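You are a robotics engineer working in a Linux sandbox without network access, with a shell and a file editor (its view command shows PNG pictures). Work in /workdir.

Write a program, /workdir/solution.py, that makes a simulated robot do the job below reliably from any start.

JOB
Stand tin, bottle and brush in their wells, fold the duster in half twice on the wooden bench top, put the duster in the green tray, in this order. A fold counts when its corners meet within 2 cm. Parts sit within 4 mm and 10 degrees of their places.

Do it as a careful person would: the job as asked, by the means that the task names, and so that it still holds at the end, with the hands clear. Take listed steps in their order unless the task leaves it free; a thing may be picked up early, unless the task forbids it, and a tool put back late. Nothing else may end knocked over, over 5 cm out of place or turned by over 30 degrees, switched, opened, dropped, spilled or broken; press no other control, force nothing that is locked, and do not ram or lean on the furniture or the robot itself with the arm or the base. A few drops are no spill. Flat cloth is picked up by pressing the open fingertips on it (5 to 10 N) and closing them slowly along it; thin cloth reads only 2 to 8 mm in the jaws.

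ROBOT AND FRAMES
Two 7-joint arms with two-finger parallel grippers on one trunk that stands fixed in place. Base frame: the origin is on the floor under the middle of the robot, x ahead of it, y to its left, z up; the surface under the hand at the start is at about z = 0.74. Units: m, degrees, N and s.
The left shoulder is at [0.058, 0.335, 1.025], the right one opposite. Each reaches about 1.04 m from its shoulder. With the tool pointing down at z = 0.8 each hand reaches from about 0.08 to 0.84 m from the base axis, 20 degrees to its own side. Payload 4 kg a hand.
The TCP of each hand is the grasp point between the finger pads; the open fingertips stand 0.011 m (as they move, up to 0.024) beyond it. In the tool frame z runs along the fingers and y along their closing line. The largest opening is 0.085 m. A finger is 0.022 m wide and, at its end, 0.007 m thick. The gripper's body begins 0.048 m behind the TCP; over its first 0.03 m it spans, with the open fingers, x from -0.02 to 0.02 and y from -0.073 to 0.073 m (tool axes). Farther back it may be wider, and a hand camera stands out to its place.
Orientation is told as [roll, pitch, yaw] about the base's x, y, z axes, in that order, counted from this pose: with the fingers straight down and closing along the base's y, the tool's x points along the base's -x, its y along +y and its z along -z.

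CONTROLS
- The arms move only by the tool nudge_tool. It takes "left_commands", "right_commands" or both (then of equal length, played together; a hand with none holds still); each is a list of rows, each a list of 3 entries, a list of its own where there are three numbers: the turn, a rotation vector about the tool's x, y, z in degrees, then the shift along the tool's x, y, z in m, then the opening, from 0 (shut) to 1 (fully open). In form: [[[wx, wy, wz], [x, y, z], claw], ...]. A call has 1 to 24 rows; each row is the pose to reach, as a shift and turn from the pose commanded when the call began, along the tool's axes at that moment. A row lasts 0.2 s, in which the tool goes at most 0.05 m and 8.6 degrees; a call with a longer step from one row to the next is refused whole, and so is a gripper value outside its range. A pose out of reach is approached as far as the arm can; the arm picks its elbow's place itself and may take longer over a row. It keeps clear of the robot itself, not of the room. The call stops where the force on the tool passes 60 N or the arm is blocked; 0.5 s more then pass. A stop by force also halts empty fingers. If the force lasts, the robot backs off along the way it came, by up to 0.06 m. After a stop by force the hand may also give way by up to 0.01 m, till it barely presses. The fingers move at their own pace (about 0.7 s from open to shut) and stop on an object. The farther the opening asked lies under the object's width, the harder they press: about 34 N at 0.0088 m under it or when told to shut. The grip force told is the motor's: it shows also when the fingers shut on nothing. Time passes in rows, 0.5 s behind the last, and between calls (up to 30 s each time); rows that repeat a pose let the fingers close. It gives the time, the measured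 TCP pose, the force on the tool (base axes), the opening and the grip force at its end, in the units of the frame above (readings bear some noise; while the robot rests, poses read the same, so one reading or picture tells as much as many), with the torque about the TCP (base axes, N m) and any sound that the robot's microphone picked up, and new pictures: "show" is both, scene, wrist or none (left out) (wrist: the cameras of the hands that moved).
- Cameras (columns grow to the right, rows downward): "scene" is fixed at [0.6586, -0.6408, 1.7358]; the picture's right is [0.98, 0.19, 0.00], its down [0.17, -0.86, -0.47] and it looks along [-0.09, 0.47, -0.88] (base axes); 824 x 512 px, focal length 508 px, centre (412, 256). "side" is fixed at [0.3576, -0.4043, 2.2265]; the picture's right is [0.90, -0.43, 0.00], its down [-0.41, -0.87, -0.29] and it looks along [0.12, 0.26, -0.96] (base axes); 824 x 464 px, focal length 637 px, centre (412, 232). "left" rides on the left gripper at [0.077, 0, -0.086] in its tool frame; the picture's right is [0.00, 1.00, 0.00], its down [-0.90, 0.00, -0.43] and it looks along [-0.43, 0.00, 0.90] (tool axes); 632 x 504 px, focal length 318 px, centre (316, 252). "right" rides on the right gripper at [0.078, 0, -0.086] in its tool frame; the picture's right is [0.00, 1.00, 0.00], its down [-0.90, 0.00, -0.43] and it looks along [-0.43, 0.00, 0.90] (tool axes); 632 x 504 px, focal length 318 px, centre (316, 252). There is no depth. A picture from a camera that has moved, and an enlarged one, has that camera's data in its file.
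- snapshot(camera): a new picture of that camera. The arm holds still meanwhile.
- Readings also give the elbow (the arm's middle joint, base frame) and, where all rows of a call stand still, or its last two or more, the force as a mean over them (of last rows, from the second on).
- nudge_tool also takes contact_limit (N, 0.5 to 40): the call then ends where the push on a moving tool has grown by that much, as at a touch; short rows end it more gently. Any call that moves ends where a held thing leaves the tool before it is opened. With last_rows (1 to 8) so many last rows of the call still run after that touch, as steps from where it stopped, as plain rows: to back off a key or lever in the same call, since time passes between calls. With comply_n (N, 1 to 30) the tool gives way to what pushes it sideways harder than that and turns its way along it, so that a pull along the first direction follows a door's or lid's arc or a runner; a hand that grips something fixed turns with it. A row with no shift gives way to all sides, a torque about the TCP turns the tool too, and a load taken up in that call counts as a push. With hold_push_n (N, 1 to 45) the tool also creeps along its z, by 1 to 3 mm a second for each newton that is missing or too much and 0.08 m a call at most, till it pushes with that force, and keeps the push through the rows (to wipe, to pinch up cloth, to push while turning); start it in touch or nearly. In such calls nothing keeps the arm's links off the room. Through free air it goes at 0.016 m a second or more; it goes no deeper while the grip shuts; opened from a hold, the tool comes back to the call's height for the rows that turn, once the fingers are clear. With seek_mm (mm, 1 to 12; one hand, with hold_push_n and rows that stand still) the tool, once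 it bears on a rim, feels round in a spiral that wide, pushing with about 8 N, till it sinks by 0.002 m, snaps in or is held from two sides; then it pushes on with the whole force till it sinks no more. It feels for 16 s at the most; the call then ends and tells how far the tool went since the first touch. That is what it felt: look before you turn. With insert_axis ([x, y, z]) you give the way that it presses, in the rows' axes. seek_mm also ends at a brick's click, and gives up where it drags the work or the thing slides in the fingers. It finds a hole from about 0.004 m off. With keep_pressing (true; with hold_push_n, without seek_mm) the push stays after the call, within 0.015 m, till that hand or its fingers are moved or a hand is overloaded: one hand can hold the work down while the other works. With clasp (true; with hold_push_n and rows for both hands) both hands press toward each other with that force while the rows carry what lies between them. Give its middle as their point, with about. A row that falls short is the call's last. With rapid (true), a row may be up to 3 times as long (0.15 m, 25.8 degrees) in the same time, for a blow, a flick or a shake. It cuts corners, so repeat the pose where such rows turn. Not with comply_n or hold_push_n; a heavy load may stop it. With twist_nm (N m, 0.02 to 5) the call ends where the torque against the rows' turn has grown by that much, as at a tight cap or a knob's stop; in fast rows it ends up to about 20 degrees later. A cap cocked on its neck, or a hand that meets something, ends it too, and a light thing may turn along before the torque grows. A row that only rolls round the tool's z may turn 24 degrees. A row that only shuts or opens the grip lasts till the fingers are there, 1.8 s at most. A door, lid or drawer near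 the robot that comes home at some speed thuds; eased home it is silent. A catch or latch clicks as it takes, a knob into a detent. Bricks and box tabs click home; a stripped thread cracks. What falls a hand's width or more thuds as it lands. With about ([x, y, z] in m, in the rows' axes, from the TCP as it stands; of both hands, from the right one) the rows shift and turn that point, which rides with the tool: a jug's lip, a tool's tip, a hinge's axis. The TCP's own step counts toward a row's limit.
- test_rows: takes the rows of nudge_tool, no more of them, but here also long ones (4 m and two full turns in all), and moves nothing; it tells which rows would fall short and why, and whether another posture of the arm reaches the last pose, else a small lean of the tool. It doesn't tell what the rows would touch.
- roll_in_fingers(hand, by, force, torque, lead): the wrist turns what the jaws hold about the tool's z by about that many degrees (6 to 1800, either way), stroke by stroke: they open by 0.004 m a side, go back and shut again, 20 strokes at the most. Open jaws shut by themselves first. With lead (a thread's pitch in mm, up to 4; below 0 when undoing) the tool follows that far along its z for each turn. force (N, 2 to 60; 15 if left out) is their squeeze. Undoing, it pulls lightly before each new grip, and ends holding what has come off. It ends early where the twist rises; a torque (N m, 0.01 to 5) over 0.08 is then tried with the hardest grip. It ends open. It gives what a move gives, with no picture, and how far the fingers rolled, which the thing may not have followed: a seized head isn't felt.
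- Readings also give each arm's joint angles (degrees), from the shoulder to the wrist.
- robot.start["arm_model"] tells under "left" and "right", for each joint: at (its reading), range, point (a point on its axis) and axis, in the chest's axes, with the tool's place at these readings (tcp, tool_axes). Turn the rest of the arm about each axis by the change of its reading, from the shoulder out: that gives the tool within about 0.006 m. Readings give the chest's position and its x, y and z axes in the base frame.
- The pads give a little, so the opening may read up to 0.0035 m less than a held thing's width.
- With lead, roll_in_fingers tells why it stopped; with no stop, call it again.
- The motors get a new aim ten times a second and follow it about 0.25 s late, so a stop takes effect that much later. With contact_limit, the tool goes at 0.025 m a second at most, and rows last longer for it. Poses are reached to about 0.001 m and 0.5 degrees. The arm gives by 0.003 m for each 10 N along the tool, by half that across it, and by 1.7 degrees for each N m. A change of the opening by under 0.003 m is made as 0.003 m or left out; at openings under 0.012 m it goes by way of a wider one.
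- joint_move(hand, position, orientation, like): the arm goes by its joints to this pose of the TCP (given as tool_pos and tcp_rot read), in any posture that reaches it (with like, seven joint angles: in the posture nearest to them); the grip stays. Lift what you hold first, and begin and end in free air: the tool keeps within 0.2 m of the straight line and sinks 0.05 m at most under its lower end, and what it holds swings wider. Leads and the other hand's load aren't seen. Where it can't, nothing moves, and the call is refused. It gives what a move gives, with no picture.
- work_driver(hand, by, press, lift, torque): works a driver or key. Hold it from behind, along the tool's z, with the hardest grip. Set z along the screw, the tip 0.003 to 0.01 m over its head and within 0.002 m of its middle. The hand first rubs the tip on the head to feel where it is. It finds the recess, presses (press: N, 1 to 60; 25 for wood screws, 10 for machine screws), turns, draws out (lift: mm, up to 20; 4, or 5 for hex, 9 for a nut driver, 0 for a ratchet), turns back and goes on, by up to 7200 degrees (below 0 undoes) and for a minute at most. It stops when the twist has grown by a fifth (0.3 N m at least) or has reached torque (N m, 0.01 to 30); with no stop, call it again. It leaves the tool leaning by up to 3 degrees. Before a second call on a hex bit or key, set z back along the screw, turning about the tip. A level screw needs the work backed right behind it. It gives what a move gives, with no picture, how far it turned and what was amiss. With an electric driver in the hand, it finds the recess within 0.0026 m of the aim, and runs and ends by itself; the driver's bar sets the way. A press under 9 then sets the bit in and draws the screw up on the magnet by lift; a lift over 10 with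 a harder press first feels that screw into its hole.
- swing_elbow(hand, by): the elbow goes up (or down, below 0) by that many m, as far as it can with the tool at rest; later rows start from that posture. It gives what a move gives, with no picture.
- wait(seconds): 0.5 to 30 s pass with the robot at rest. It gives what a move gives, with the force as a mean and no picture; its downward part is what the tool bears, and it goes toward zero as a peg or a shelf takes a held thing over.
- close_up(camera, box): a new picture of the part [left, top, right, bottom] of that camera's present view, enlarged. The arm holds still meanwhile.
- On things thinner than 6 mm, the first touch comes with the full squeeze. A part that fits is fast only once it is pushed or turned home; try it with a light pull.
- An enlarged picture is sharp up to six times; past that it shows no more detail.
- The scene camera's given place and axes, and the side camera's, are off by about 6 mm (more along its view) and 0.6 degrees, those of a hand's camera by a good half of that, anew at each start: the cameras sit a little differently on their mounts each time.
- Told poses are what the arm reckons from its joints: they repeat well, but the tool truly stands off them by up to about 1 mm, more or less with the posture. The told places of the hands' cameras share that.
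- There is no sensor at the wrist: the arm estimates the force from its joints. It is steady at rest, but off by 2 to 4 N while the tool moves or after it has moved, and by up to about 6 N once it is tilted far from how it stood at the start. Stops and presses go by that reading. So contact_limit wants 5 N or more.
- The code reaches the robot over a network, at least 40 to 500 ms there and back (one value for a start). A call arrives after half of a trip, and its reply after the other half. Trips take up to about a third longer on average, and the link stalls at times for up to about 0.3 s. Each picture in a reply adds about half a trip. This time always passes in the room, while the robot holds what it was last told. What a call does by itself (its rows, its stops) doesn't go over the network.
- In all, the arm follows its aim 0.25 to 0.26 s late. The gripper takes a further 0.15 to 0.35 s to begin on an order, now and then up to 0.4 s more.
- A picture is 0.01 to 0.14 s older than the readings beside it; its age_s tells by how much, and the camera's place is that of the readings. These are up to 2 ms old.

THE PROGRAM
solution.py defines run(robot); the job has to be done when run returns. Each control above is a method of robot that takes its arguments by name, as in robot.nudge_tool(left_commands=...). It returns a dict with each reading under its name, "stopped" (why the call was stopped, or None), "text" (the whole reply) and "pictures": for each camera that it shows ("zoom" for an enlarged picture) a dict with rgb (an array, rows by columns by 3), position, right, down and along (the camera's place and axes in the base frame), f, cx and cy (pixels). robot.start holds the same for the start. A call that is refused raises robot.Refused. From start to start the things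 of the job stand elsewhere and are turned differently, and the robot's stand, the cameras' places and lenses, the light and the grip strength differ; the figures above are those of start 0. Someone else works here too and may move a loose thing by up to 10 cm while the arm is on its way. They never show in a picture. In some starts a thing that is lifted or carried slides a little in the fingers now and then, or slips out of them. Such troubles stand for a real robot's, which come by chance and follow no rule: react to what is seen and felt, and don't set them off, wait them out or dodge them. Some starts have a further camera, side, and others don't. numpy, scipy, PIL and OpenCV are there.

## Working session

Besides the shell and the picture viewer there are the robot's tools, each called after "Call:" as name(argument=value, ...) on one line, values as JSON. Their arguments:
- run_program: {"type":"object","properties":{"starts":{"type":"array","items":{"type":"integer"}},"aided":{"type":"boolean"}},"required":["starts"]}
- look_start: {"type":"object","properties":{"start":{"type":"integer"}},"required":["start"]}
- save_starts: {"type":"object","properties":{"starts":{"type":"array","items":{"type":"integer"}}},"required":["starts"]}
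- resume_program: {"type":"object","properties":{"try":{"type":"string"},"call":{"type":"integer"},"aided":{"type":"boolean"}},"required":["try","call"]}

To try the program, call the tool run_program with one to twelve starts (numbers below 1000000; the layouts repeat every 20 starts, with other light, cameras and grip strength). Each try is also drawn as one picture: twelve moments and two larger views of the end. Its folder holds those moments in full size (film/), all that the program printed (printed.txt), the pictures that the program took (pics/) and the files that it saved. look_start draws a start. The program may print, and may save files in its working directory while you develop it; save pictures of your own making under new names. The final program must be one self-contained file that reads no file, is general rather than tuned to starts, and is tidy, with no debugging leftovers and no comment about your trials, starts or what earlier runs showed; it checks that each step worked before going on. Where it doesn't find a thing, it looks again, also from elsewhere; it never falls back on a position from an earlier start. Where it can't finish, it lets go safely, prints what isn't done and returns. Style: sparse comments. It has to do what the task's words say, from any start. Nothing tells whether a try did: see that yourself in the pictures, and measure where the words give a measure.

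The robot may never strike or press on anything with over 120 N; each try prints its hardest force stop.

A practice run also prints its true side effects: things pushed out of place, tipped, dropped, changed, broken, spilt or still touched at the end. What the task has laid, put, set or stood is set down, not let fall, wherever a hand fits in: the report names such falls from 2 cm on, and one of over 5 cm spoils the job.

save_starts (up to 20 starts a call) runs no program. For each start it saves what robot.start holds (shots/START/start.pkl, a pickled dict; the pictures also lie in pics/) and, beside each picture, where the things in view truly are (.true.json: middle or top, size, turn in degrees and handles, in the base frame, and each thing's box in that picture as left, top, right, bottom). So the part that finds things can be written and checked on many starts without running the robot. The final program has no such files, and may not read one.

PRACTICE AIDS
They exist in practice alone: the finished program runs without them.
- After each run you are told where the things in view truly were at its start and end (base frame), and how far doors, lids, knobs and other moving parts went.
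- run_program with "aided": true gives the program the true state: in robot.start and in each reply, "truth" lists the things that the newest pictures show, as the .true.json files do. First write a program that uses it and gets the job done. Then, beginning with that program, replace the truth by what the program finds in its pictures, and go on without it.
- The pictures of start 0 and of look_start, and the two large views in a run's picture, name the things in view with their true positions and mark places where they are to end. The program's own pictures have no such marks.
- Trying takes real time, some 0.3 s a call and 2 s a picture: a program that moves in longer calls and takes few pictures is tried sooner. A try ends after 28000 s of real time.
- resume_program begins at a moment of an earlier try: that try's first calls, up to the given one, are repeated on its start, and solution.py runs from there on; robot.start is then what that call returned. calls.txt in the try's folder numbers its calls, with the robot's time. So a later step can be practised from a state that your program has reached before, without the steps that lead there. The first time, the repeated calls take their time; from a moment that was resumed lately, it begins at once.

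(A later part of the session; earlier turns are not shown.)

```bash
cd /workdir; cat dev/j.py
```

```text
class Trouble(Exception):
    pass


def reach(gap):
    """How far the fingertips stand beyond the TCP at this opening."""
    return np.sqrt(0.0573 ** 2 - (gap / 2 - 0.005) ** 2) - 0.0328


def hand_spheres(pose):
    half, tip = pose.gap / 2, reach(pose.gap)
    side = [[x, half + 0.004, tip - z, 0.005] for x in (-0.007, 0.007) for z in (0.004, 0.016, 0.028)]
    side += [[0, half + 0.014, tip - 0.042, 0.016], [0, 0.044 + half / 4, -0.06, 0.02], [0.085, 0.018, -0.105, 0.028]]
    body = [[0, 0, -0.074, 0.026], [0.05, 0, -0.14, 0.035], [-0.055, 0, -0.115, 0.026]]
    body += [[0, 0, -z, 0.048] for z in (0.12, 0.17, 0.23, 0.3)]
    spheres = np.r_[side, np.array(side) * [1, -1, 1, 1], body]
    return pose.p + spheres[:, :3] @ pose.axes.T, spheres[:, 3]


def reach_left(hand, pose):
    """How far, about, a pose lies inside what the arm can take."""
    arm = pose.p - 0.309 * pose.axes[:, 2] - [0.058, 0.335 * SIGN[hand], 1.025]
    length, twist = np.linalg.norm(arm), abs(pose.yaw - bearing(arm) - 180 * SIGN[hand])
    return min(length - 0.28, 0.718 - length, (pose.lean @ arm / length + 16) * 0.002, (135 - twist) * 0.002)


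def within_reach(hand, pose):
    return reach_left(hand, pose) > 0


def easy_yaw(hand, p, yaw, period=360):
    """The turn, equal to yaw but for whole periods, that lies nearest the middle of the wrist's range."""
    middle = azimuth(hand, p) + 180 * SIGN[hand]
    return middle + wrap(yaw - middle, period)


class Workplace(Arms):
    """The arms with their cameras and what these have seen."""

    def __init__(self, robot):
        super().__init__(robot)
        self.items, self.seated, self.tray, self.cloth = job_items(), [], None, None
        self.mount, self.gains = {}, {}

    def begin(self):
        views = []
        for hand in HANDS:
            picture = self.state['pictures'][hand]
            self.mount[hand] = camera_mount(picture, self.pose(hand), self.width(hand))
            self.gains[hand] = white_balance(View(picture, self.mount[hand]))
            views.append(View(picture, self.mount[hand], self.gains[hand]))
        self.low, self.high = find_bench(views)
        for hand in HANDS:
            if self.state[hand + '_joint angles'][1] < 0:
                self.unwind(hand)
        self.move_both({h: self.lookout(h, self.station(0.24 * SIGN[h])) for h in HANDS})
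        views += [self.look(hand) for hand in HANDS]
        self.low, self.high = find_bench(views)
        for view in views:
            self.spot_tray(view)
            self.spot_items(view)
        cloths = [find_cloth(view, self.on_top, BENCH) for view in views]
        self.cloth = max(filter(None, cloths), key=lambda cloth: cloth.size.prod() * cloth.fill, default=None)

    def unwind(self, hand):
        """Bring an arm into its usual posture, high over the top."""
        now = self.pose(hand)
        if now.p[2] < 0.98:
            self.move(hand, now.but(p=at(now.p, 1.0)))
        self.call('joint_move', hand=hand, position=[0.36, 0.3 * SIGN[hand], 1.1], orientation=[0, 0, 180],
                  like=[0, 5, 0, 100, 0, 75, 0])

    def station(self, y):
        return np.array([self.high[0] - 0.21, (self.low[1] + self.high[1]) / 2 + y, BENCH])

    def lookout(self, hand, spot, height=0.35):
        return Pose(at(spot - X * 0.055, BENCH + height), 180 * SIGN[hand], X * 10)

    def look(self, hand):
        return View(self.snap(hand), self.mount[hand], self.gains[hand])

    def search(self, near, found):
        """Look from over a spot, then from other places, till found accepts a picture."""
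        spots = [] if near is None else [near, near + [-0.06, 0.06, 0], near - [0.03, 0.08, 0]]
        spots += [self.station(y) - X * back for back in (0, 0.12) for y in (0.26, 0, -0.26)]
        views = (self.overlook(spot, 0.4 if index else 0.35) for index, spot in enumerate(spots))
        return any(view and found(view) for view in views)

    def overlook(self, spot, height):
        spot = at([min(spot[0], self.high[0] - 0.15), spot[1]], BENCH)
        for hand in sorted(HANDS, key=lambda h: np.linalg.norm(self.pose(h).p - spot) + 0.2 * self.is_parked(h)):
            pose = self.lookout(hand, spot, height)
            if within_reach(hand, pose):
                self.go(hand, pose)
                return self.look(hand)
        return None

    def on_top(self, points, margin=0.0):
        return ((points[..., :2] > self.low + margin) & (points[..., :2] < self.high - margin)).all(-1)

    def on_tray(self, points, margin=0.0):
        return (abs(self.tray.local(points)[..., :2]) < Tray.HALF + margin).all(-1)

    def ground(self, p):
        """The height of what a thing would stand on there; None off the wooden top."""
        if self.tray and self.on_tray(p):
            return BENCH + (Tray.DECK if self.tray.local(p)[0] > 0.062 else Tray.FLOOR)
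        return BENCH if self.on_top(p, -0.01) else None

    def spot_tray(self, view):
        tray = find_tray(view, [item for item in self.items if item not in self.seated], self.tray)
        self.tray = tray or self.tray
        for item in self.seated:
            item.foot = self.tray.well(item)
        return tray is not None

    def spot_items(self, view, sought=None):
        """Note where the loose items are; tells whether the sought one is among them."""
        seen = []
        for item in self.items:
            if item not in self.seated:
                score, foot, axis = item.find(view, self.ground, item is sought)
                if score > (0.62 if item is sought else 0.68):
                    item.foot, item.axis = foot, axis
                    seen.append(item)
        return sought in seen

    def clearance(self, centres, radii, skip=None):
        """The least distance of these spheres from the wall, the things on the top and those beside it."""
        beside = np.maximum(centres[:, 1] - self.high[1], self.low[1] - centres[:, 1])
        gaps = [self.high[0] - centres[:, 0]]
        for start, height in ((0.03, 0.03), (0.1, 0.125)):
            gaps.append(np.hypot(np.maximum(start - beside, 0), np.maximum(centres[:, 2] - BENCH - height, 0)))
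        gaps += [item.distance(centres) for item in self.items if item is not skip and item.foot is not None]
        return (np.min(gaps, 0) - radii).min()

    def room(self, hand, poses, skip=None):
        """The hand's least clearance in these poses; below zero also where the arm can't take them."""
        room = 0.006 + 2 * min(reach_left(hand, pose) for pose in poses)
        if room < -0.03:
            return room
        return min(room, self.clearance(*map(np.concatenate, zip(*map(hand_spheres, poses))), skip))

    def parked(self, hand):
        return Pose([0.33, 0.55 * SIGN[hand], 1.0], 200 * SIGN[hand])

    def is_parked(self, hand):
        return np.linalg.norm(self.pose(hand).p - self.parked(hand).p) < 0.05

    def way(self, hand, pose):
        """Rows that take the empty hand to a pose over the things on the top."""
        now = self.pose(hand)
        if np.linalg.norm(now.p - pose.p) < 0.03 and abs(now.yaw - pose.yaw) < 10:
            return self.trace(now, [pose])
        return self.trace(now, [p.but(p=at(p.p, max(p.p[2], SAFE))) for p in (now, pose)] + [pose])

    def go(self, hand, pose):
        """Move one empty hand, with the other one out of its way."""
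        other = HANDS[hand == 'left']
        for again in (False, True):
            for h in (other, hand):
                twisted = self.state[h + '_joint angles'][5] < 0 and np.linalg.norm(self.pose(h).lean) < 20
                if twisted or again and h == hand:
                    self.unwind(h)
            tracks = {hand: self.way(hand, pose)}
            if not self.is_parked(other):
                tracks[other] = self.way(other, self.parked(other))
                wait = max(len(tracks[other]) - len(tracks[hand]) + 3, 3)
                tracks[hand] = [self.pose(hand)] * wait + tracks[hand]
            self.play(tracks)
            if self.is_at(hand, pose):
                return True
        return False


class Grip:
    """How a hand holds an item. The hand's lean and the item's axis are told for a yaw of zero.

    The fingertips reach by bite beyond the point that lies so far along that axis from the item's foot.
    """

    def __init__(self, hand, item, lean, axis, along, bite):
        self.hand, self.item, self.lean, self.axis, self.along, self.bite = hand, item, lean, axis, along, bite
        self.offset = Z * (reach(2 * item.radius) - bite) - along * axis @ Pose(X, 0, lean).axes

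    @classmethod
    def standing(cls, hand, item, tilt):
        sin, cos = np.sin(np.radians(tilt)), np.cos(np.radians(tilt))
        bite = min(item.height / 6, 0.012)
        return cls(hand, item, -X * tilt, Z, item.tip + 0.011 * sin + bite * cos, bite)

    @classmethod
    def lying(cls, hand, item, lean, axis):
        dip = abs(np.sin(np.radians(lean))) @ [0.011, item.radius + 0.01, 0]
        bite = min(item.radius - 0.003 - dip, 0.008) / np.cos(np.radians(np.linalg.norm(lean)))
        return cls(hand, item, lean, axis, max(item.height * 0.44, 0.024), bite)

    def pose(self, foot, yaw, spare=-0.005):
        pose = Pose(foot, yaw, spin(Z * yaw) @ self.lean, 2 * (self.item.radius + spare))
        return pose.moved(-pose.axes @ self.offset)

    def way_in(self, foot, yaw, spare):
        return [self.pose(foot, yaw, spare).backed(back) for back in (0, 0.035, 0.07, HOVER)]


FROM_TOP = [(-X * 50, X)]
FROM_ABOVE = list(product((0 * X, -X * 20, -X * 35, X * 20, Y * 12, -Y * 12, Y * 22, -Y * 22), (X, -X)))


class Stowing(Workplace):
    """Standing the tin, the bottle and the brush in their wells."""

    def best_yaw(self, grip, foot, spare, wanted=None):
        yaws = azimuth(grip.hand, foot) + SIGN[grip.hand] * np.arange(50, 311, 10)
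        wanted = yaws.mean() if wanted is None else wanted
        return max((min(self.room(grip.hand, grip.way_in(foot, yaw, spare), grip.item), 0.018)
                    - 2e-5 * abs(yaw - wanted), yaw) for yaw in yaws)

    def free_spots(self, item, near):
        """Level places, nearest first, where an item can be set down."""
        grid = np.stack(np.meshgrid(np.arange(0.3, 0.8, 0.04), np.arange(-0.5, 0.5, 0.04), BENCH), -1).reshape(-1, 3)
        spots = [p for p in grid[self.on_top(grid, 0.06) & ~self.on_tray(grid, 0.06)] if not self.cloth
                 or (abs((p - self.cloth.centre) @ self.cloth.axes)[:2] > self.cloth.size / 2 + 0.03).any()]
        spots += [self.tray.point([x, y, Tray.FLOOR]) for x in (-0.08, -0.02) for y in (-0.04, 0.04)]
        spots = [p for p in spots if self.clearance(p[None] + Z * 0.02, 0.06, item) > 0]
        return sorted(spots, key=lambda p: np.linalg.norm(p - near))

    def take(self, grip, yaw):
        """Come up to an item by stages, checking that it is still where it was seen, and grip it."""
        hand, item = grip.hand, grip.item

        def pose():
            turn = yaw if item.upright else yaw + wrap(bearing(item.axis) - yaw, 180)
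            return grip.pose(item.foot, turn, 0.01)

        for move, back in ((self.go, HOVER), (self.move, 0.045)):
            move(hand, pose().backed(back))
            foot, axis = item.foot, item.axis
            if not self.spot_items(self.look(hand), item):
                item.foot = None
            if item.foot is None or np.linalg.norm(item.foot - foot) > 0.01 or item.axis @ axis < 0.95:
                self.move(hand, self.pose(hand).backed(HOVER - back))
                return False
        self.move(hand, pose().backed(0.03), pose(), step=0.015)
        self.play({hand: [pose().but(gap=2 * item.radius + g / 1000) for g in (12, 6, 1, -4, -10, -10, -10)]})
        if self.holds(grip):
            return True
        self.let_go(grip)
        return False

    def holds(self, grip):
        return abs(self.width(grip.hand) - 2 * grip.item.radius + 0.0005) < 0.004

    def let_go(self, grip):
        pose = self.pose(grip.hand).but(gap=2 * grip.item.radius + 0.01)
        self.play({grip.hand: [pose.but(gap=pose.gap - 0.006), pose, pose]})
        self.move(grip.hand, pose.backed(0.03), step=0.015)
        self.move(grip.hand, pose.backed(HOVER))

    def carry(self, grip, goal, goal_yaw):
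        """Take an item to just over goal, no higher than the things in between require."""
        hand, item, now = grip.hand, grip.item, self.pose(grip.hand)
        foot = now.p + now.axes @ grip.offset
        count = int(max(np.linalg.norm(goal - foot) / 0.03, abs(goal_yaw - now.yaw) / 7)) + 2
        share = np.linspace(0, 1, count)
        base = BENCH + (0 if item.upright else item.radius)

        def route(moved, turned):
            return [(at(foot + (goal - foot) * m, base), now.yaw + (goal_yaw - now.yaw) * t) for m, t in zip(moved, turned)]

        steps = max((route(share, share), route(np.minimum(share * 1.5, 1), np.maximum(share * 1.5 - 0.5, 0))),
                    key=lambda r: sum(within_reach(hand, grip.pose(p + Z * 0.04, yaw)) for p, yaw in r))

        def clear(index, lift):
            p, yaw = steps[index]
            body = p + Z * lift + spin(Z * yaw) @ grip.axis * np.linspace(item.radius * 0.7, item.height, 4)[:, None]
            spheres = hand_spheres(grip.pose(p + Z * lift, yaw, 0))
            room = min(self.clearance(*spheres, item), self.clearance(body, item.radius, item))
            return room > (0.012 if 1 < index < count - 2 else 0.004)

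        needed = [next((lift for lift in (0.04, 0.06, 0.08, 0.1) if clear(i, lift)), 0.12) for i in range(count)]
        poses = [grip.pose(p + Z * max(needed[max(i - 1, 0):i + 2]), yaw) for i, (p, yaw) in enumerate(steps)]
        return not self.move(hand, *poses, grip.pose(at(goal, base + 0.04), goal_yaw), step=0.035) and self.holds(grip)

    def lower(self, grip, goal, yaw):
        """Go down on goal till the item touches; gives how far over goal it then is."""
        self.move(grip.hand, grip.pose(goal + Z * 0.03, yaw), step=0.02)
        self.move(grip.hand, grip.pose(goal - Z * 0.003, yaw), step=0.005, contact_limit=6)
        return self.pose(grip.hand).p[2] - grip.pose(goal, yaw).p[2]

    def set_down(self, grip, spots):
        """Put the held item on the first of these spots that has room for the hand."""
        for spot in spots:
            merit, yaw = self.best_yaw(grip, spot, 0.005, self.pose(grip.hand).yaw)
            if merit > 0.008:
                if self.carry(grip, spot, yaw):
                    self.lower(grip, spot, yaw)
                return
        raise Trouble(f'there is no place to set the {grip.item.name} down')

    def insert(self, grip):
        hand, item = grip.hand, grip.item
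        for _ in range(3):
            well = self.tray.well(item)
            merit, yaw = self.best_yaw(grip, well, 0.005, self.pose(hand).yaw)
            if merit < -0.003 or not self.carry(grip, well, yaw):
                return False
            if not self.spot_tray(self.look(hand)):
                self.move(hand, self.pose(hand).moved(Z * 0.1))
                if not self.spot_tray(self.look(hand)):
                    return False
            elif np.linalg.norm(self.tray.well(item) - well) < 0.008:
                return self.seat(grip, self.tray.well(item), yaw)
        return False

    def seat(self, grip, well, yaw):
        hand, home = grip.hand, grip.pose(well, yaw)
        if self.lower(grip, well, yaw) > 0.003 and self.holds(grip):
            self.move(hand, home.moved(-Z * 0.003), step=0.004, contact_limit=6)
        if self.pose(hand).p[2] > home.p[2] + 0.011 and self.holds(grip):
            self.play({hand: [self.pose(hand)] * 3}, hold_push_n=9, seek_mm=5, insert_axis=(-Z @ home.axes).tolist())
        return self.pose(hand).p[2] < home.p[2] + 0.013

    def sits(self, item, view):
        well = self.tray.well(item)
        score, foot, _ = item.confirm(view, well, Tray.DECK - Tray.FLOOR)
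        return score > 0.55 and np.linalg.norm(foot - well) < 0.004

    def locate(self, item, view):
        """Whether a picture shows the item, be it in its well or elsewhere."""
        if self.spot_tray(view) and self.sits(item, view):
            item.foot, item.axis = self.tray.well(item), Z
            self.seated.append(item)
        return item in self.seated or self.spot_items(view, item)

    def move_standing(self, item):
        """Take a standing item to its well, or into the tray first where no one grip serves both ends."""
        options = []
        for hand, tilt in product(HANDS, (0, 12, 22, 30, 37, 44)):
            grip = Grip.standing(hand, item, tilt)
            take, yaw = self.best_yaw(grip, item.foot, 0.01)
            cost = 1.5e-4 * tilt + 0.003 * (hand == 'left')
            if take > -0.005:
                put, _ = self.best_yaw(grip, self.tray.well(item), 0.005, yaw)
                options.append((min(take, put) - cost, True, grip, yaw))
                if not self.on_tray(item.foot):
                    put, _ = self.best_yaw(grip, self.tray.middle, 0.005, yaw)
                    options.append((min(take, put) - cost - 0.011, False, grip, yaw))
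        if not options:
            raise Trouble(f'no hand gets at the {item.name}')
        _, direct, grip, yaw = max(options, key=lambda option: option[0])
        if not self.take(grip, yaw):
            return
        if not (direct and self.insert(grip)) and self.holds(grip):
            self.set_down(grip, [self.tray.middle] + self.free_spots(item, self.tray.middle))
        self.finish_move(grip)

    def finish_move(self, grip):
        item = grip.item
        self.let_go(grip)
        item.foot = None
        self.locate(item, self.look(grip.hand))

    def lying_grip(self, item, foot, turn, ways):
        """The best of these leans and axes for an item that lies at this bearing: its merit, grip and yaw."""
        options = []
        for hand, (lean, axis) in product(HANDS, ways):
            grip, yaw = Grip.lying(hand, item, lean, axis), easy_yaw(hand, foot, turn - bearing(axis))
            poses = grip.way_in(foot, yaw, 0.01)
            centres, radii = hand_spheres(poses[0])
            room = min(self.room(hand, poses, item), (self.tray.distance(centres) - radii).min(), 0.012)
            awkward = abs(yaw - easy_yaw(hand, foot, 0, 1))
            options.append((room - 1e-4 * np.linalg.norm(lean) - 1e-5 * awkward, grip, yaw))
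        return max(options, key=lambda option: option[0])

    def stand_up(self, item, grip):
        """Turn an item, gripped from its top end, upright and set it down."""
        hand, high = grip.hand, self.pose(grip.hand).moved(Z * 0.06)
        grip, item.axis = Grip(hand, item, grip.lean + X * 90, Z, grip.along, grip.bite), Z
        spots = [spot for spot in self.free_spots(item, high.p) if not self.on_tray(spot)]
        _, yaw = self.best_yaw(grip, at(high.p, BENCH), 0.005, high.yaw)
        if not self.move(hand, high, grip.pose(high.p, yaw).but(p=high.p + Z * 0.01), step=0.03) and self.holds(grip):
            self.set_down(grip, spots + self.free_spots(item, high.p))

    def lay_aside(self, item, grip):
        """Move a lying item to where a hand can come from its top end."""
        hand = grip.hand
        for spot, turn in product(self.free_spots(item, item.foot)[:40], (180, 120, -120)):
            turn += azimuth(hand, spot)
            goal = spot + Z * item.radius - heading(turn) * grip.along
            yaw = easy_yaw(hand, goal, turn - bearing(grip.axis))
            if (self.lying_grip(item, goal, turn, FROM_TOP)[0] > 0.004
                    and self.room(hand, grip.way_in(goal, yaw, 0.01), item) > 0.008):
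                if self.carry(grip, goal, yaw):
                    self.lower(grip, goal, yaw)
                return

    def move_lying(self, item):
        for ways, deal, least in ((FROM_TOP, self.stand_up, -0.002), (FROM_ABOVE, self.lay_aside, -0.008)):
            merit, grip, yaw = self.lying_grip(item, item.foot, bearing(item.axis), ways)
            if merit > least:
                if self.take(grip, yaw):
                    deal(item, grip)
                    self.finish_move(grip)
                return
        raise Trouble(f'no hand gets at the fallen {item.name}')

    def stand(self, item):
        near = None
        for _ in range(12):
            if not self.tray and not self.search(self.station(-0.26), self.spot_tray):
                raise Trouble('the tray is nowhere to be seen')
            if item.foot is None and not self.search(near, lambda view: self.locate(item, view)):
                raise Trouble(f'the {item.name} is nowhere to be seen')
            if item in self.seated:
                return
            (self.move_standing if item.upright else self.move_lying)(item)
            near = min((self.pose(hand) for hand in HANDS), key=lambda pose: pose.p[2]).backed(-HOVER).p
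        raise Trouble(f'the {item.name} does not stand in its well')
```

```bash
cd /workdir; cat dev/v.py dev/f.py
```

```text
class View:
    """A picture with its camera's true place and its pixels sorted by colour."""

    def __init__(self, picture, mount=np.zeros(6), gains=1.0):
        axes = np.array([picture[k] for k in ('right', 'down', 'along')]).T
        self.place = picture['position'] + axes @ mount[:3]
        self.axes = axes @ spin(mount[3:])
        self.focal = picture['f']
        self.centre = np.array([picture['cx'], picture['cy']]) - 0.5
        self.raw, self.gains, self.numbered = picture['rgb'], gains, {}

    @cached_property
    def rgb(self):
        return cv2.GaussianBlur(self.raw.astype(np.float32), (0, 0), 0.7) * np.float32(self.gains)

    @cached_property
    def colours(self):
        hue, sat, value = cv2.split(cv2.cvtColor(self.rgb, cv2.COLOR_RGB2HSV))
        lit = value > 40
        green = (value > 20) & (hue > 70) & (hue < 170) & (sat > 0.2)
        grey = (sat < 0.38) & ~green
        return {'red': lit & (abs(wrap(hue)) < 15) & (sat > 0.45),
                'orange': lit & (hue > 16) & (hue < np.where(sat > 0.68, 33, 28.5)) & (sat > 0.6),
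                'wood': lit & (hue > 27) & (hue < 38) & (sat > 0.39) & (sat < 0.62),
                'yellow': lit & (hue > 37.5) & (hue < 64) & (sat > 0.57),
                'blue': lit & (hue > 185) & (hue < 250) & (sat > 0.15),
                'glare': (value > 150) & (grey | (abs(wrap(hue)) < 24)),
                'dark': grey & (value < 125), 'green': green, 'grey': grey}

    def patches(self, colour):
        """Numbered patches of a colour, lettering filled in, but for those that the picture's edge cuts."""
        if colour not in self.numbered:
            numbers, _ = label(binary_fill_holes(binary_opening(self.colours[colour], np.ones((2, 2)))))
            cut = np.r_[numbers[0], numbers[-1], numbers[:, 0], numbers[:, -1]]
            self.numbered[colour] = numbers * ~np.isin(numbers, cut)
        return self.numbered[colour]

    def has(self, colour, pixels):
        return sample(np.float32(self.colours[colour]), pixels) > 0.5

    def project(self, points):
        local = (np.asarray(points) - self.place) @ self.axes
        return local[..., :2] / np.maximum(local[..., 2:], 1e-3) * self.focal + self.centre

    def onto(self, pixels, z):
        flat = (np.asarray(pixels) - self.centre) / self.focal
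        rays = flat @ self.axes[:, :2].T + self.axes[:, 2]
        return self.place + rays * (z - self.place[2]) / np.minimum(rays[..., 2:], -1e-3)

    def covers(self, pixels):
        return ((pixels > 2) & (pixels < np.array(self.raw.shape[1::-1]) - 3)).all(-1)

    def contrast(self, edges, offsets):
        """Colour change across projected edge pieces, at offsets along their normals."""
        along = edges[:, 1] - edges[:, 0]
        normals = along[:, ::-1] * [1, -1] / (np.linalg.norm(along, axis=1, keepdims=True) + 1e-9)
        spots = edges.mean(1)[:, None] + normals[:, None] * offsets[:, None]
        step = sample(self.rgb, spots + normals[:, None] * 0.7) - sample(self.rgb, spots - normals[:, None] * 0.7)
        return np.linalg.norm(step, axis=2) * self.covers(spots), normals


def sample(image, pixels):
    pixels = np.float32(pixels)
    return cv2.remap(image, pixels[..., 0], pixels[..., 1], cv2.INTER_LINEAR)


def pieces(start, end, count):
    points = np.linspace(start, end, count + 1)
    return np.stack([points[:-1], points[1:]], 1)


def ring(radius, z, count=24):
    angles = np.linspace(0, 2 * np.pi, count + 1)
    return np.stack([radius * np.cos(angles), radius * np.sin(angles), np.full(count + 1, z)], 1)


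def fit_edges(view, edges, guess, spread, spans):
    """Move a model's projected edges onto those of the picture; also gives which pieces found theirs."""
    found = guess
    for span in spans:
        offsets = np.arange(-span, span + 0.1, 0.25)
        now = edges(found)
        strength, normals = view.contrast(now, offsets)
        peak = (strength * np.exp(-(offsets / span) ** 2 / 2)).argmax(1)
        top = strength[np.arange(len(peak)), peak]
        near = np.maximum(strength - 0.7 * top[:, None], 0) * (abs(offsets - offsets[peak][:, None]) < 1.6)
        target = now.mean(1) + normals * ((near @ offsets) / (near.sum(1) + 1e-9))[:, None]
        weight = np.clip(top / 12 - 0.3, 0, 1)

        def misses(params):
            return np.r_[((edges(params).mean(1) - target) * normals).sum(1) * weight, 0.2 * (params - guess) / spread]

        result = least_squares(misses, found, loss='cauchy', f_scale=span / 5, x_scale=spread)
        found = result.x
    return found, (weight > 0.3) & (abs(result.fun[:len(weight)]) < 0.8 * weight)


def pad_edges(width):
    one = np.concatenate([pieces([9.6, 7.7, 6], [9.7, 7.7, -23], 12), pieces([9.6, 2.5, 6], [9.9, 2.3, -23], 10),
                          pieces([9.6, 7.2, 9.15], [9.6, 3, 9.15], 6), pieces([9.8, 7.2, -25.85], [9.8, 3, -25.85], 6),
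                          pieces([-12.5, 0.9, -25], [-12.3, 0.8, 4], 14), pieces([6, 0.8, 12.1], [-6, 0.8, 12.1], 8)])
    one = one / 1000 + [0, width / 2, 0]
    return np.concatenate([one, one * [1, -1, 1]])


def camera_mount(picture, pose, width):
    """How far a hand's camera sits off its told place, from where it sees the open finger pads."""
    pads = pose.p + pad_edges(width) @ pose.axes.T
    told = View(picture)

    def score(shift):
        strength, _ = told.contrast(told.project(pads - told.axes @ shift), np.array([-1.5, 0, 1.5]))
        return np.sqrt(strength.max(1)).sum()

    steps = np.arange(-6, 7) * 0.0015
    shift = max(product(steps, steps, steps * 2), key=score)
    mount, _ = fit_edges(told, lambda m: View(picture, m).project(pads), np.r_[shift, 0, 0, 0],
                         np.repeat([0.004, 0.15], 3), (4, 3, 2, 2))
    return mount


def white_balance(view):
    """Channel gains that give the wood its standard colour."""
    grid = np.stack(np.meshgrid(np.arange(0.39, 0.68, 0.005), np.arange(-0.33, 0.28, 0.005), BENCH), -1)[:, :, 0]
    colours = sample(view.rgb, view.project(grid)).reshape(-1, 3)
    red, green, blue = colours.T
    wood = (red > 70) & (red > green) & (green > 1.15 * blue) & (blue > 0.3 * red)
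    return np.array([200, 155, 100]) / np.median(colours[wood], 0) if wood.sum() > 100 else 1.0


def best_rectangle(votes, size, z, yaws):
    """Centre and yaw of the level rectangle that holds most votes; votes are pairs of a view and an image."""
    cell = 0.004
    span = np.arange(-160, 161) * cell
    flat = np.stack(np.meshgrid(span, span, 0), -1)[:, :, 0]
    best = (-np.inf,)
    for yaw in yaws:
        grid = flat @ spin(Z * yaw).T + [0.53, -0.03, z]
        plan = sum(sample(np.float32(image), view.project(grid)) for view, image in votes)
        total = cv2.boxFilter(plan, -1, tuple(int(s / cell / 2) * 2 + 1 for s in size), normalize=False,
                              borderType=cv2.BORDER_CONSTANT)
        if total.max() > best[0]:
            best = total.max(), grid.reshape(-1, 3)[total.argmax()], yaw
    return best[1:]


def find_bench(views):
    votes = [(v, v.colours['wood'] - 0.5 * (v.colours['grey'] & (v.rgb[..., 1] > 110))) for v in views]
    centre, _ = best_rectangle(votes, TOP_SIZE, BENCH, [0])
    return centre[:2] - TOP_SIZE / 2, centre[:2] + TOP_SIZE / 2


class Tray:
    HALF = np.array([0.1425, 0.1005])
    FLOOR, DECK, RIM = 0.004, 0.02, 0.0247

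    def __init__(self, x, y, yaw):
        self.origin, self.yaw, self.axes = np.array([x, y, BENCH]), yaw, spin(Z * yaw)

    def point(self, local):
        return self.origin + np.asarray(local) @ self.axes.T

    def local(self, points):
        return (np.asarray(points) - self.origin) @ self.axes

    def well(self, item):
        return self.point([0.1019, item.well, self.FLOOR])

    @property
    def middle(self):
        return self.point([-0.04, 0, self.FLOOR])

    def distance(self, points):
        """How far points are from the walls and the deck."""
        local = self.local(points)
        outside = (abs(local[:, :2]) - self.HALF).max(1)
        level = np.where(outside > 0, outside, np.minimum(-outside - 0.003, 0.062 - local[:, 0]))
        return np.hypot(np.maximum(level, 0), np.maximum(local[:, 2] - self.RIM, 0))

    def outline(self, eye, margin=0.0):
        """The four sides as seen from eye, in the tray's axes."""
        sides = []
        for axis, side in product((0, 1), (1, -1)):
            ends = np.zeros((2, 3))
            ends[:, axis] = side * (self.HALF[axis] + margin)
            ends[:, 1 - axis] = np.array([1, -1]) * (self.HALF[1 - axis] - 0.008)
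            ends[:, 2] = 0 if side * self.local(eye)[axis] > self.HALF[axis] else self.RIM
            sides.append(pieces(*ends, 28))
        return np.array(sides)

    def deck_edges(self, empty):
        rims = [ring(item.radius + 0.001, self.DECK) + [0.1019, item.well, 0] for item in empty]
        parts = [np.stack([rim[:-1], rim[1:]], 1) for rim in rims]
        return np.concatenate(parts + [pieces([0.0621, -0.09, self.DECK], [0.0621, 0.09, self.DECK], 16)])

    def shows_in(self, view):
        """Whether the green in a picture ends at this outline, on two sides that meet at least."""
        inside, outside = (view.project(self.point(self.outline(view.place, d).mean(2))) for d in (-0.005, 0.005))
        right = (view.has('green', inside) & ~view.has('green', outside) & ~view.has('dark', outside)).sum(1)
        wrong = (view.has('wood', inside) | view.has('green', outside)).sum(1)
        return min(right[:2].max(), right[2:].max()) > 2 and (wrong < 2.5 + 0.2 * right).all()


def fit_tray(view, guess, empty, spans):
    """The tray moved onto the picture's edges, and the share of the deck's edges that were found."""
    deck = guess.deck_edges(empty)
    model = np.concatenate([deck, *guess.outline(view.place)])
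    found, hits = fit_edges(view, lambda p: view.project(Tray(*p).point(model)), np.r_[guess.origin[:2], guess.yaw],
                            np.array([0.01, 0.01, 3]), spans)
    tray = Tray(*found)
    seen = view.has('green', view.project(tray.point(deck.mean(1)))[None])[0]
    return tray, (hits[:len(deck)] & seen).sum() / max(seen.sum(), 12)


def find_tray(view, empty, guess=None):
    if guess is not None:
        tray, _ = fit_tray(view, guess, empty, (7, 4, 2, 2))
        if tray.shows_in(view):
            return tray
    votes = [(view, 1.0 * view.colours['green'] - view.colours['wood'])]
    centre, yaw = best_rectangle(votes, Tray.HALF * 2 + 0.004, BENCH + 0.018, range(0, 180, 3))
    fits = [fit_tray(view, Tray(*centre[:2], yaw + turn), empty, (9, 6, 4, 2, 2)) for turn in (0, 180)]
    tray, quality = max(fits, key=lambda fit: fit[1])
    return tray if quality > 0.6 and tray.shows_in(view) else None


class Shape:
    """A round body known by one colour; its slices are radius and height in mm, twice, and a colour."""

    def __init__(self, colour, slices):
        self.colour = colour
        self.rings = np.array([np.r_[ring(r0, z0), ring(r1, z1)] for r0, z0, r1, z1, _ in slices]) / 1000
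        self.marks = [{colour: 1, 'grey': 2, None: 3}[s[4]] for s in slices]
        self.radius, self.height = self.rings[..., 0].max(), self.rings[..., 2].max()
        self.mark_height = np.mean([r[:, 2] for r, mark in zip(self.rings, self.marks) if mark == 1][-1])

    def outline(self, view, foot, axis, sunk):
        side = unit(np.cross(axis, X if axis[2] > 0.5 else Z))
        return view.project(np.maximum(self.rings, [-1, -1, sunk]) @ [side, np.cross(axis, side), axis] + foot)

    def fit(self, view, placing, guess, steps, sunk=0.0):
        """Move the drawn body onto its colours in the picture; placing turns parameters into foot and axis."""
        pixels = self.outline(view, *placing(guess), sunk).reshape(-1, 2)
        if not view.covers(pixels.mean(0)):
            return (0, *placing(guess))
        margin = 0.02 * view.focal / np.linalg.norm(placing(guess)[0] - view.place)
        corner = pixels.min(0) - margin
        size = np.minimum(np.ptp(pixels, axis=0) + 2 * margin, 600)
        zoom = 220 / size.max()
        grid = np.stack(np.meshgrid(*(np.arange(int(s * zoom) + 1) / zoom for s in size)), -1) + corner
        own = sample(np.float32(view.patches(self.colour) > 0), grid)
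        grey = sample(np.float32(view.colours['grey']), grid)
        lit = np.maximum(own, 0.8 * sample(np.float32(view.colours['glare']), grid)) if self.colour == 'red' else own
        total = own.sum()

        def mismatch(params):
            foot, axis = placing(guess + params * steps)
            slices = np.int32(((self.outline(view, foot, axis, sunk) - corner) * zoom).clip(-1e4, 1e4) * 16)
            order = 1 if (view.place - foot) @ axis > self.height / 2 else -1
            image = np.zeros(own.shape, np.uint8)
            for points, mark in zip(slices[::order], self.marks[::order]):
                cv2.fillConvexPoly(image, cv2.convexHull(points), mark, shift=4)
            mine, pale = image == 1, image == 2
            shared = own[mine].sum()
            overlap = min(lit[mine].sum(), 5 * shared) / (mine.sum() + total - shared + 1)
            overlap *= ((slices > 0) & (slices < size * zoom * 16)).all(-1).mean()
            return 1 - overlap * (0.6 + 0.4 * (grey[pale].mean() if pale.any() else 1))

        count = len(guess)
        best = minimize(mismatch, np.zeros(count), method='Nelder-Mead', options={
            'initial_simplex': np.r_[np.zeros((1, count)), np.eye(count)], 'xatol': 0.03, 'fatol': 0.002})
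        foot, axis = placing(guess + best.x * steps)
        return (1 - best.fun) * (view.covers(self.outline(view, foot, axis, sunk)).mean() > 0.97), foot, axis

    def fit_standing(self, view, foot, sunk=0.0):
        return self.fit(view, lambda p: (at(p, foot[2]), Z), foot[:2], 0.003, sunk)

    def fit_lying(self, view, spot, turn):
        def placing(p):
            return at(p, spot[2]) - heading(p[2]) * self.mark_height, heading(p[2])

        return self.fit(view, placing, np.r_[spot[:2], turn], np.array([0.003, 0.003, 20]))


class Item(Shape):
    """A thing for a well. tip is how high the fingertips grip it, crown what it looks like from right above."""

    def __init__(self, name, colour, slices, well, tip, crown=None):
        super().__init__(colour, slices)
        self.name, self.well, self.tip, self.crown = name, well, tip, crown
        self.foot, self.axis = None, Z

    def distance(self, points):
        along = (points - self.foot) @ self.axis
        across = np.linalg.norm(points - self.foot - along[:, None] * self.axis, axis=1)
        beside = across[:, None] - self.rings[..., 0].max(1)
        beyond = np.maximum(along[:, None] - self.rings[..., 2].max(1), -along[:, None])
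        return np.hypot(np.maximum(beside, 0), np.maximum(beyond, 0)).min(1)

    @property
    def upright(self):
        return self.axis[2] > 0.9

    def confirm(self, view, foot, sunk=0.0):
        return max((shape.fit_standing(view, foot, sunk) for shape in (self, self.crown) if shape), key=lambda f: f[0])

    def find(self, view, ground, may_lie):
        """The best match in a picture, standing or lying: its score, foot and axis. ground gives heights."""
        numbers = view.patches(self.colour)
        areas = np.bincount(numbers.ravel())
        fits = [self.confirm(view, self.foot) if self.foot is not None and self.upright else (0, None, Z)]
        for number in 1 + np.argsort(-areas[1:])[:4]:
            if areas[number] < 15 or max(fit[0] for fit in fits) > 0.72:
                break
            pixel = np.argwhere(numbers == number).mean(0)[::-1]
            spot = view.onto(pixel, BENCH + self.mark_height)
            z = ground(spot) or ground(view.onto(pixel, BENCH + self.radius))
            if z is None:
                continue
            fits.append(self.fit_standing(view, at(view.onto(pixel, z + self.mark_height), z)))
            if may_lie and fits[-1][0] < 0.72:
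                fits += [self.fit_lying(view, view.onto(pixel, z + self.radius), turn) for turn in range(0, 360, 45)]
        fits = [fit for fit in fits if not fit[0] or ground(fit[1] + fit[2] * self.height / 2)]
        return max(fits, key=lambda fit: fit[0] + 0.08 * fit[2][2], default=(0, None, Z))


def job_items():
    tin = [(24.5, 0, 24.5, 28, 'red'), (25, 28, 25, 36, None), (25, 36, 24.5, 36.7, 'grey'), (22.8, 37, 22.8, 37, 'red')]
    bottle = [(17, 0, 17, 58, 'grey'), (17, 58, 8, 69, 'grey'), (3, 83, 1.5, 98, 'yellow'), (9, 72, 9, 82, 'yellow')]
    brush = [(11, 0, 11, 30, 'orange'), (11, 30, 8.7, 51, 'orange'), (10, 51, 10, 65, None), (10, 65, 10.2, 86, 'grey')]
    return [Item('tin', 'red', tin, -0.0618, 0.020), Item('bottle', 'yellow', bottle, 0.0102, 0.033),
            Item('brush', 'orange', brush, 0.0702, 0.023, Shape('dark', [(10, 65, 10.2, 86, 'dark')]))]


class Cloth:
    """The duster's outline on a level surface: its four corners, anticlockwise from the near left one."""

    def __init__(self, outline, z, whole):
        (x, y), size, turn = cv2.minAreaRect(np.float32(outline[:, :2]))
        self.yaw = wrap(turn, 90)
        self.size = np.array(size if abs(wrap(turn - self.yaw, 180)) < 45 else size[::-1])
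        self.centre, self.axes = np.array([x, y, z]), spin(Z * self.yaw)
        local = (outline - self.centre) @ self.axes
        self.corners = outline[[(local[:, :2] @ way).argmax() for way in ((-1, 1), (-1, -1), (1, -1), (1, 1))]]
        self.fill = cv2.contourArea(np.float32(outline[:, :2])) / self.size.prod()
        self.outline, self.whole = outline, whole

    def side(self, index):
        return self.corners[index % 4], self.corners[(index + 1) % 4]

    def edge(self, start, way):
        """Where a line from start meets the outline."""
        offsets = self.outline - start
        close = (abs(offsets @ np.cross(way, Z)) < 0.025) & (offsets @ way > 0)
        return start + way * np.median(offsets[close] @ way)

    @property
    def folds(self):
        """How often it is folded in half, or None where its outline isn't neat."""
        for folds, shares, fill in ((0, (1, 1), 0.86), (1, (0.5, 1), 0.92), (2, (0.5, 0.5), 0.85)):
            if self.fill > fill and abs(self.size - SIDE * np.array(shares) - 0.006).max() < 0.028:
                return folds
        return None

    def still_lies(self, view, ground):
        """Whether a picture shows, on each side, blue just inside this outline and none just outside it."""
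        shares = ((self.outline - self.centre) @ self.axes)[:, :2] / self.size
        sides = np.c_[shares, -shares].argmax(1)
        outward = np.array([X, Y, -X, -Y])[sides] @ self.axes.T
        inside, outside = (view.project(self.outline + outward * d)[None] for d in (-0.01, 0.01))
        wrong = view.has('wood', inside) | view.has('blue', outside) & ground(self.outline + outward * 0.01)
        right = view.has('blue', inside) & view.has('wood', outside)
        wrong, right = (np.bincount(sides, found[0], 4) for found in (wrong, right))
        return right.sum() > 40 and (wrong < 15 + 0.3 * right).all()


def find_cloth(view, ground, z):
    """The duster; it is whole where neither the picture's edge nor the fingers cut it."""
    rows, columns = np.indices(view.raw.shape[:2])
    blue = view.colours['blue'] & ground(view.onto(np.stack([columns, rows], -1), z))
    contours, _ = cv2.findContours(np.uint8(binary_opening(blue, np.ones((3, 3)))), cv2.RETR_EXTERNAL,
                                   cv2.CHAIN_APPROX_NONE)
    pixels = max(contours, key=cv2.contourArea)[:, 0] if contours else []
    if len(pixels) < 100 or cv2.contourArea(pixels) < 1000:
        return None
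    return Cloth(view.onto(pixels, z), z, view.covers(pixels).all() and pixels[:, 1].max() < view.centre[1] + 0.11 * view.focal)
```

```bash
cd /workdir; cat dev/z.py dev/d.py; cat mk.sh; ls runs | tail -14
```

```text
class Job(Folding):
    def __init__(self, robot):
        super().__init__(robot)
        self.left_to_do = [f'stand the {item.name} in its well' for item in self.items]
        self.left_to_do += ['fold the duster twice', 'put the duster in the tray']

    def work(self):
        self.begin()
        for item in self.items:
            self.stand(item)
            self.left_to_do.pop(0)
        self.duster()
        self.left_to_do.clear()

    def put_down(self):
        """Lower whatever the hands still hold till it rests, let go and rise."""
        holding = [h for h in HANDS if self.state[h + '_gripper_force'] > 5 and self.width(h) > ONE_RIDGE]
        if holding:
            down = {h: self.pose(h).but(p=at(self.pose(h).p, BENCH + 0.03)) for h in holding}
            self.play({h: self.trace(self.pose(h), [down[h]], 0.01) for h in holding}, contact_limit=6)
            self.play({h: [self.pose(h).but(gap=self.width(h) + 0.02)] for h in holding})
        low = [h for h in HANDS if self.pose(h).p[2] < SAFE]
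        if low:
            self.play({h: self.trace(self.pose(h), [self.pose(h).backed(0.12)], 0.02) for h in low})


def run(robot):
    job = Job(robot)
    try:
        job.work()
    except (Trouble, robot.Refused) as trouble:
        print(f'Stopped: {trouble}. Not done:', ', '.join(job.left_to_do))
        job.put_down()

import traceback,time,os,re,pickle
_log=open('log.txt','w')
np.set_printoptions(precision=1,suppress=True,linewidth=200)
def print(*a):
    _log.write(' '.join(str(x) for x in a)+'\n'); _log.flush()
NAME={'tin':'polish tin','bottle':'oil bottle','brush':'track brush'}
def startno(): return int(re.search(r'start(\d+)', os.getcwd()).group(1))
def thing(a,name): return next((t for t in a.state.get('truth',[]) if t['name']==name),None)
def T(a): return f"{a.state['time']:.0f}s"
def after(cls,name,fn):
    old=getattr(cls,name)
    def new(a,*p,**k):
        r=old(a,*p,**k)
        try: fn(a,r,*p)
        except Exception: print('hook',name,traceback.format_exc()[-200:])
        return r
    setattr(cls,name,new)
def note(a,tag,item,hand):
    t=thing(a,NAME[item.name]); p=a.pose(hand); g=thing(a,'green tray')
    s=f"{T(a)} {item.name} {tag} w{a.width(hand)*1000:.1f}"
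    if t:
        c=np.array(t['centre']); s+=f" inhand{(c-p.p)@p.axes*1000} tilt{t['tilt']} z{(t['foot_top_z'][0]-BENCH)*1000:.0f}"
        if g: s+=f" well{(c-Tray(*g['centre'][:2],g['yaw']).well(item))[:2]*1000}"
    print(s)
after(Stowing,'take',lambda a,r,g,yaw: print(T(a),g.item.name,'take',r,g.hand,g.lean[:2],round(yaw),'' if g.item.upright else 'LYING'))
after(Stowing,'lower',lambda a,r,g,*p: r>0.003 and note(a,'touch %.0f'%(r*1000),g.item,g.hand))
after(Stowing,'finish_move',lambda a,r,g: note(a,'let go '+('seated' if g.item in a.seated else 'NOT SEATED'),g.item,g.hand))
after(Workplace,'unwind',lambda a,r,h: print(T(a),'unwind',h))
def dus(a,tag=''):
    t=thing(a,'duster') or (tag=='seen' and getattr(a,'ld',None)); s=f"{T(a)} {tag} w{a.width('left')*1000:.1f}/{a.width('right')*1000:.1f}"
    if tag=='seen': s=f"{T(a)} seen {a.cloth.size*1000} {a.cloth.fill:.2f} yaw{a.cloth.yaw:.0f} folds {a.cloth.folds}"+(f" intray {a.tray.local(a.cloth.centre)[:2]*1000+[40,0]} {abs((a.tray.local(a.cloth.outline)+[.04,0,0])[:,:2]).max()*1000:.0f}" if a.on_tray(a.cloth.centre) else '')
    if t:
        C=np.array(t['own_corners']); D=lambda i,j: round(1000*np.linalg.norm(C[i]-C[j])); V=lambda i,j:'(%d %d %d)'%tuple(np.round((C[i]-C[j])*1000))
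        s+=f" top{(t['top_z']-.74)*1000:.0f}"
        if D(0,1)<100: s+=f" MAX {max(D(i,j) for i in range(4) for j in range(4))} 0-3{V(0,3)} 1-2{V(1,2)} 3-2{V(3,2)}"
        elif D(0,3)<100: s+=f" 0-3{V(0,3)} 1-2{V(1,2)} len {D(0,1)} {D(3,2)}"
    print(s)
after(Folding,'survey_cloth',lambda a,r,*p: dus(a,'seen'))
after(Folding,'pinch',lambda a,r,*p: dus(a,'pinch'))
after(Folding,'unpinch',lambda a,r,*p: dus(a,'UNPINCH'))
after(Folding,'shut',lambda a,r,*p: dus(a,'shut'))
after(Folding,'come_down',lambda a,r,*p: r or print(T(a),'MOVED'))
_release=Folding.release
def release(a,hands,span):
    dus(a,'laid tilt%s turn%.0f'%(span.tilt,span.turn)); _release(a,hands,span)
Folding.release=release
def look(a,hand):
    pic=a.snap(hand); a.ld=thing(a,'duster'); return View(pic,a.mount[hand],a.gains[hand])
Workplace.look=look
_play=Arms.play
def play(a,tracks,**o):
    if a.state['time']>480: raise SystemError('too long')
    r=_play(a,tracks,**o)
    for h,rows in tracks.items():
        e=np.linalg.norm(a.pose(h).p-rows[-1].p); ang=np.degrees(Rotation.from_matrix(a.pose(h).axes.T@rows[-1].axes).magnitude())
        txt=' '.join(l for l in a.state['text'].split('\n') if not l.startswith(('left_','right_','time','chest')) and 'allow a turn' not in l)
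        if not o and (r or e>0.012 or ang>2.5 or 'out of reach' in txt):
            print('OFF',T(a),h,round(e*1000),round(ang),np.round(rows[-1].p*1000),round(rows[-1].yaw),np.round(rows[-1].lean[:2]),np.round(a.state[h+'_joint angles']).astype(int),str(r)[:60],txt[:130])
    return r
Arms.play=play
_run=run
def run(robot):
    try: _run(robot); print('end')
    except Exception: print(traceback.format_exc())
#!/bin/bash
cd /workdir; cat "$@" > solution.py; python3 -m py_compile solution.py
038_start72
038_start92
039_start200
039_start202
039_start205
039_start206
039_start210
039_start213
039_start215
039_start216
039_start218
039_start227
039_start228
039_start229
```

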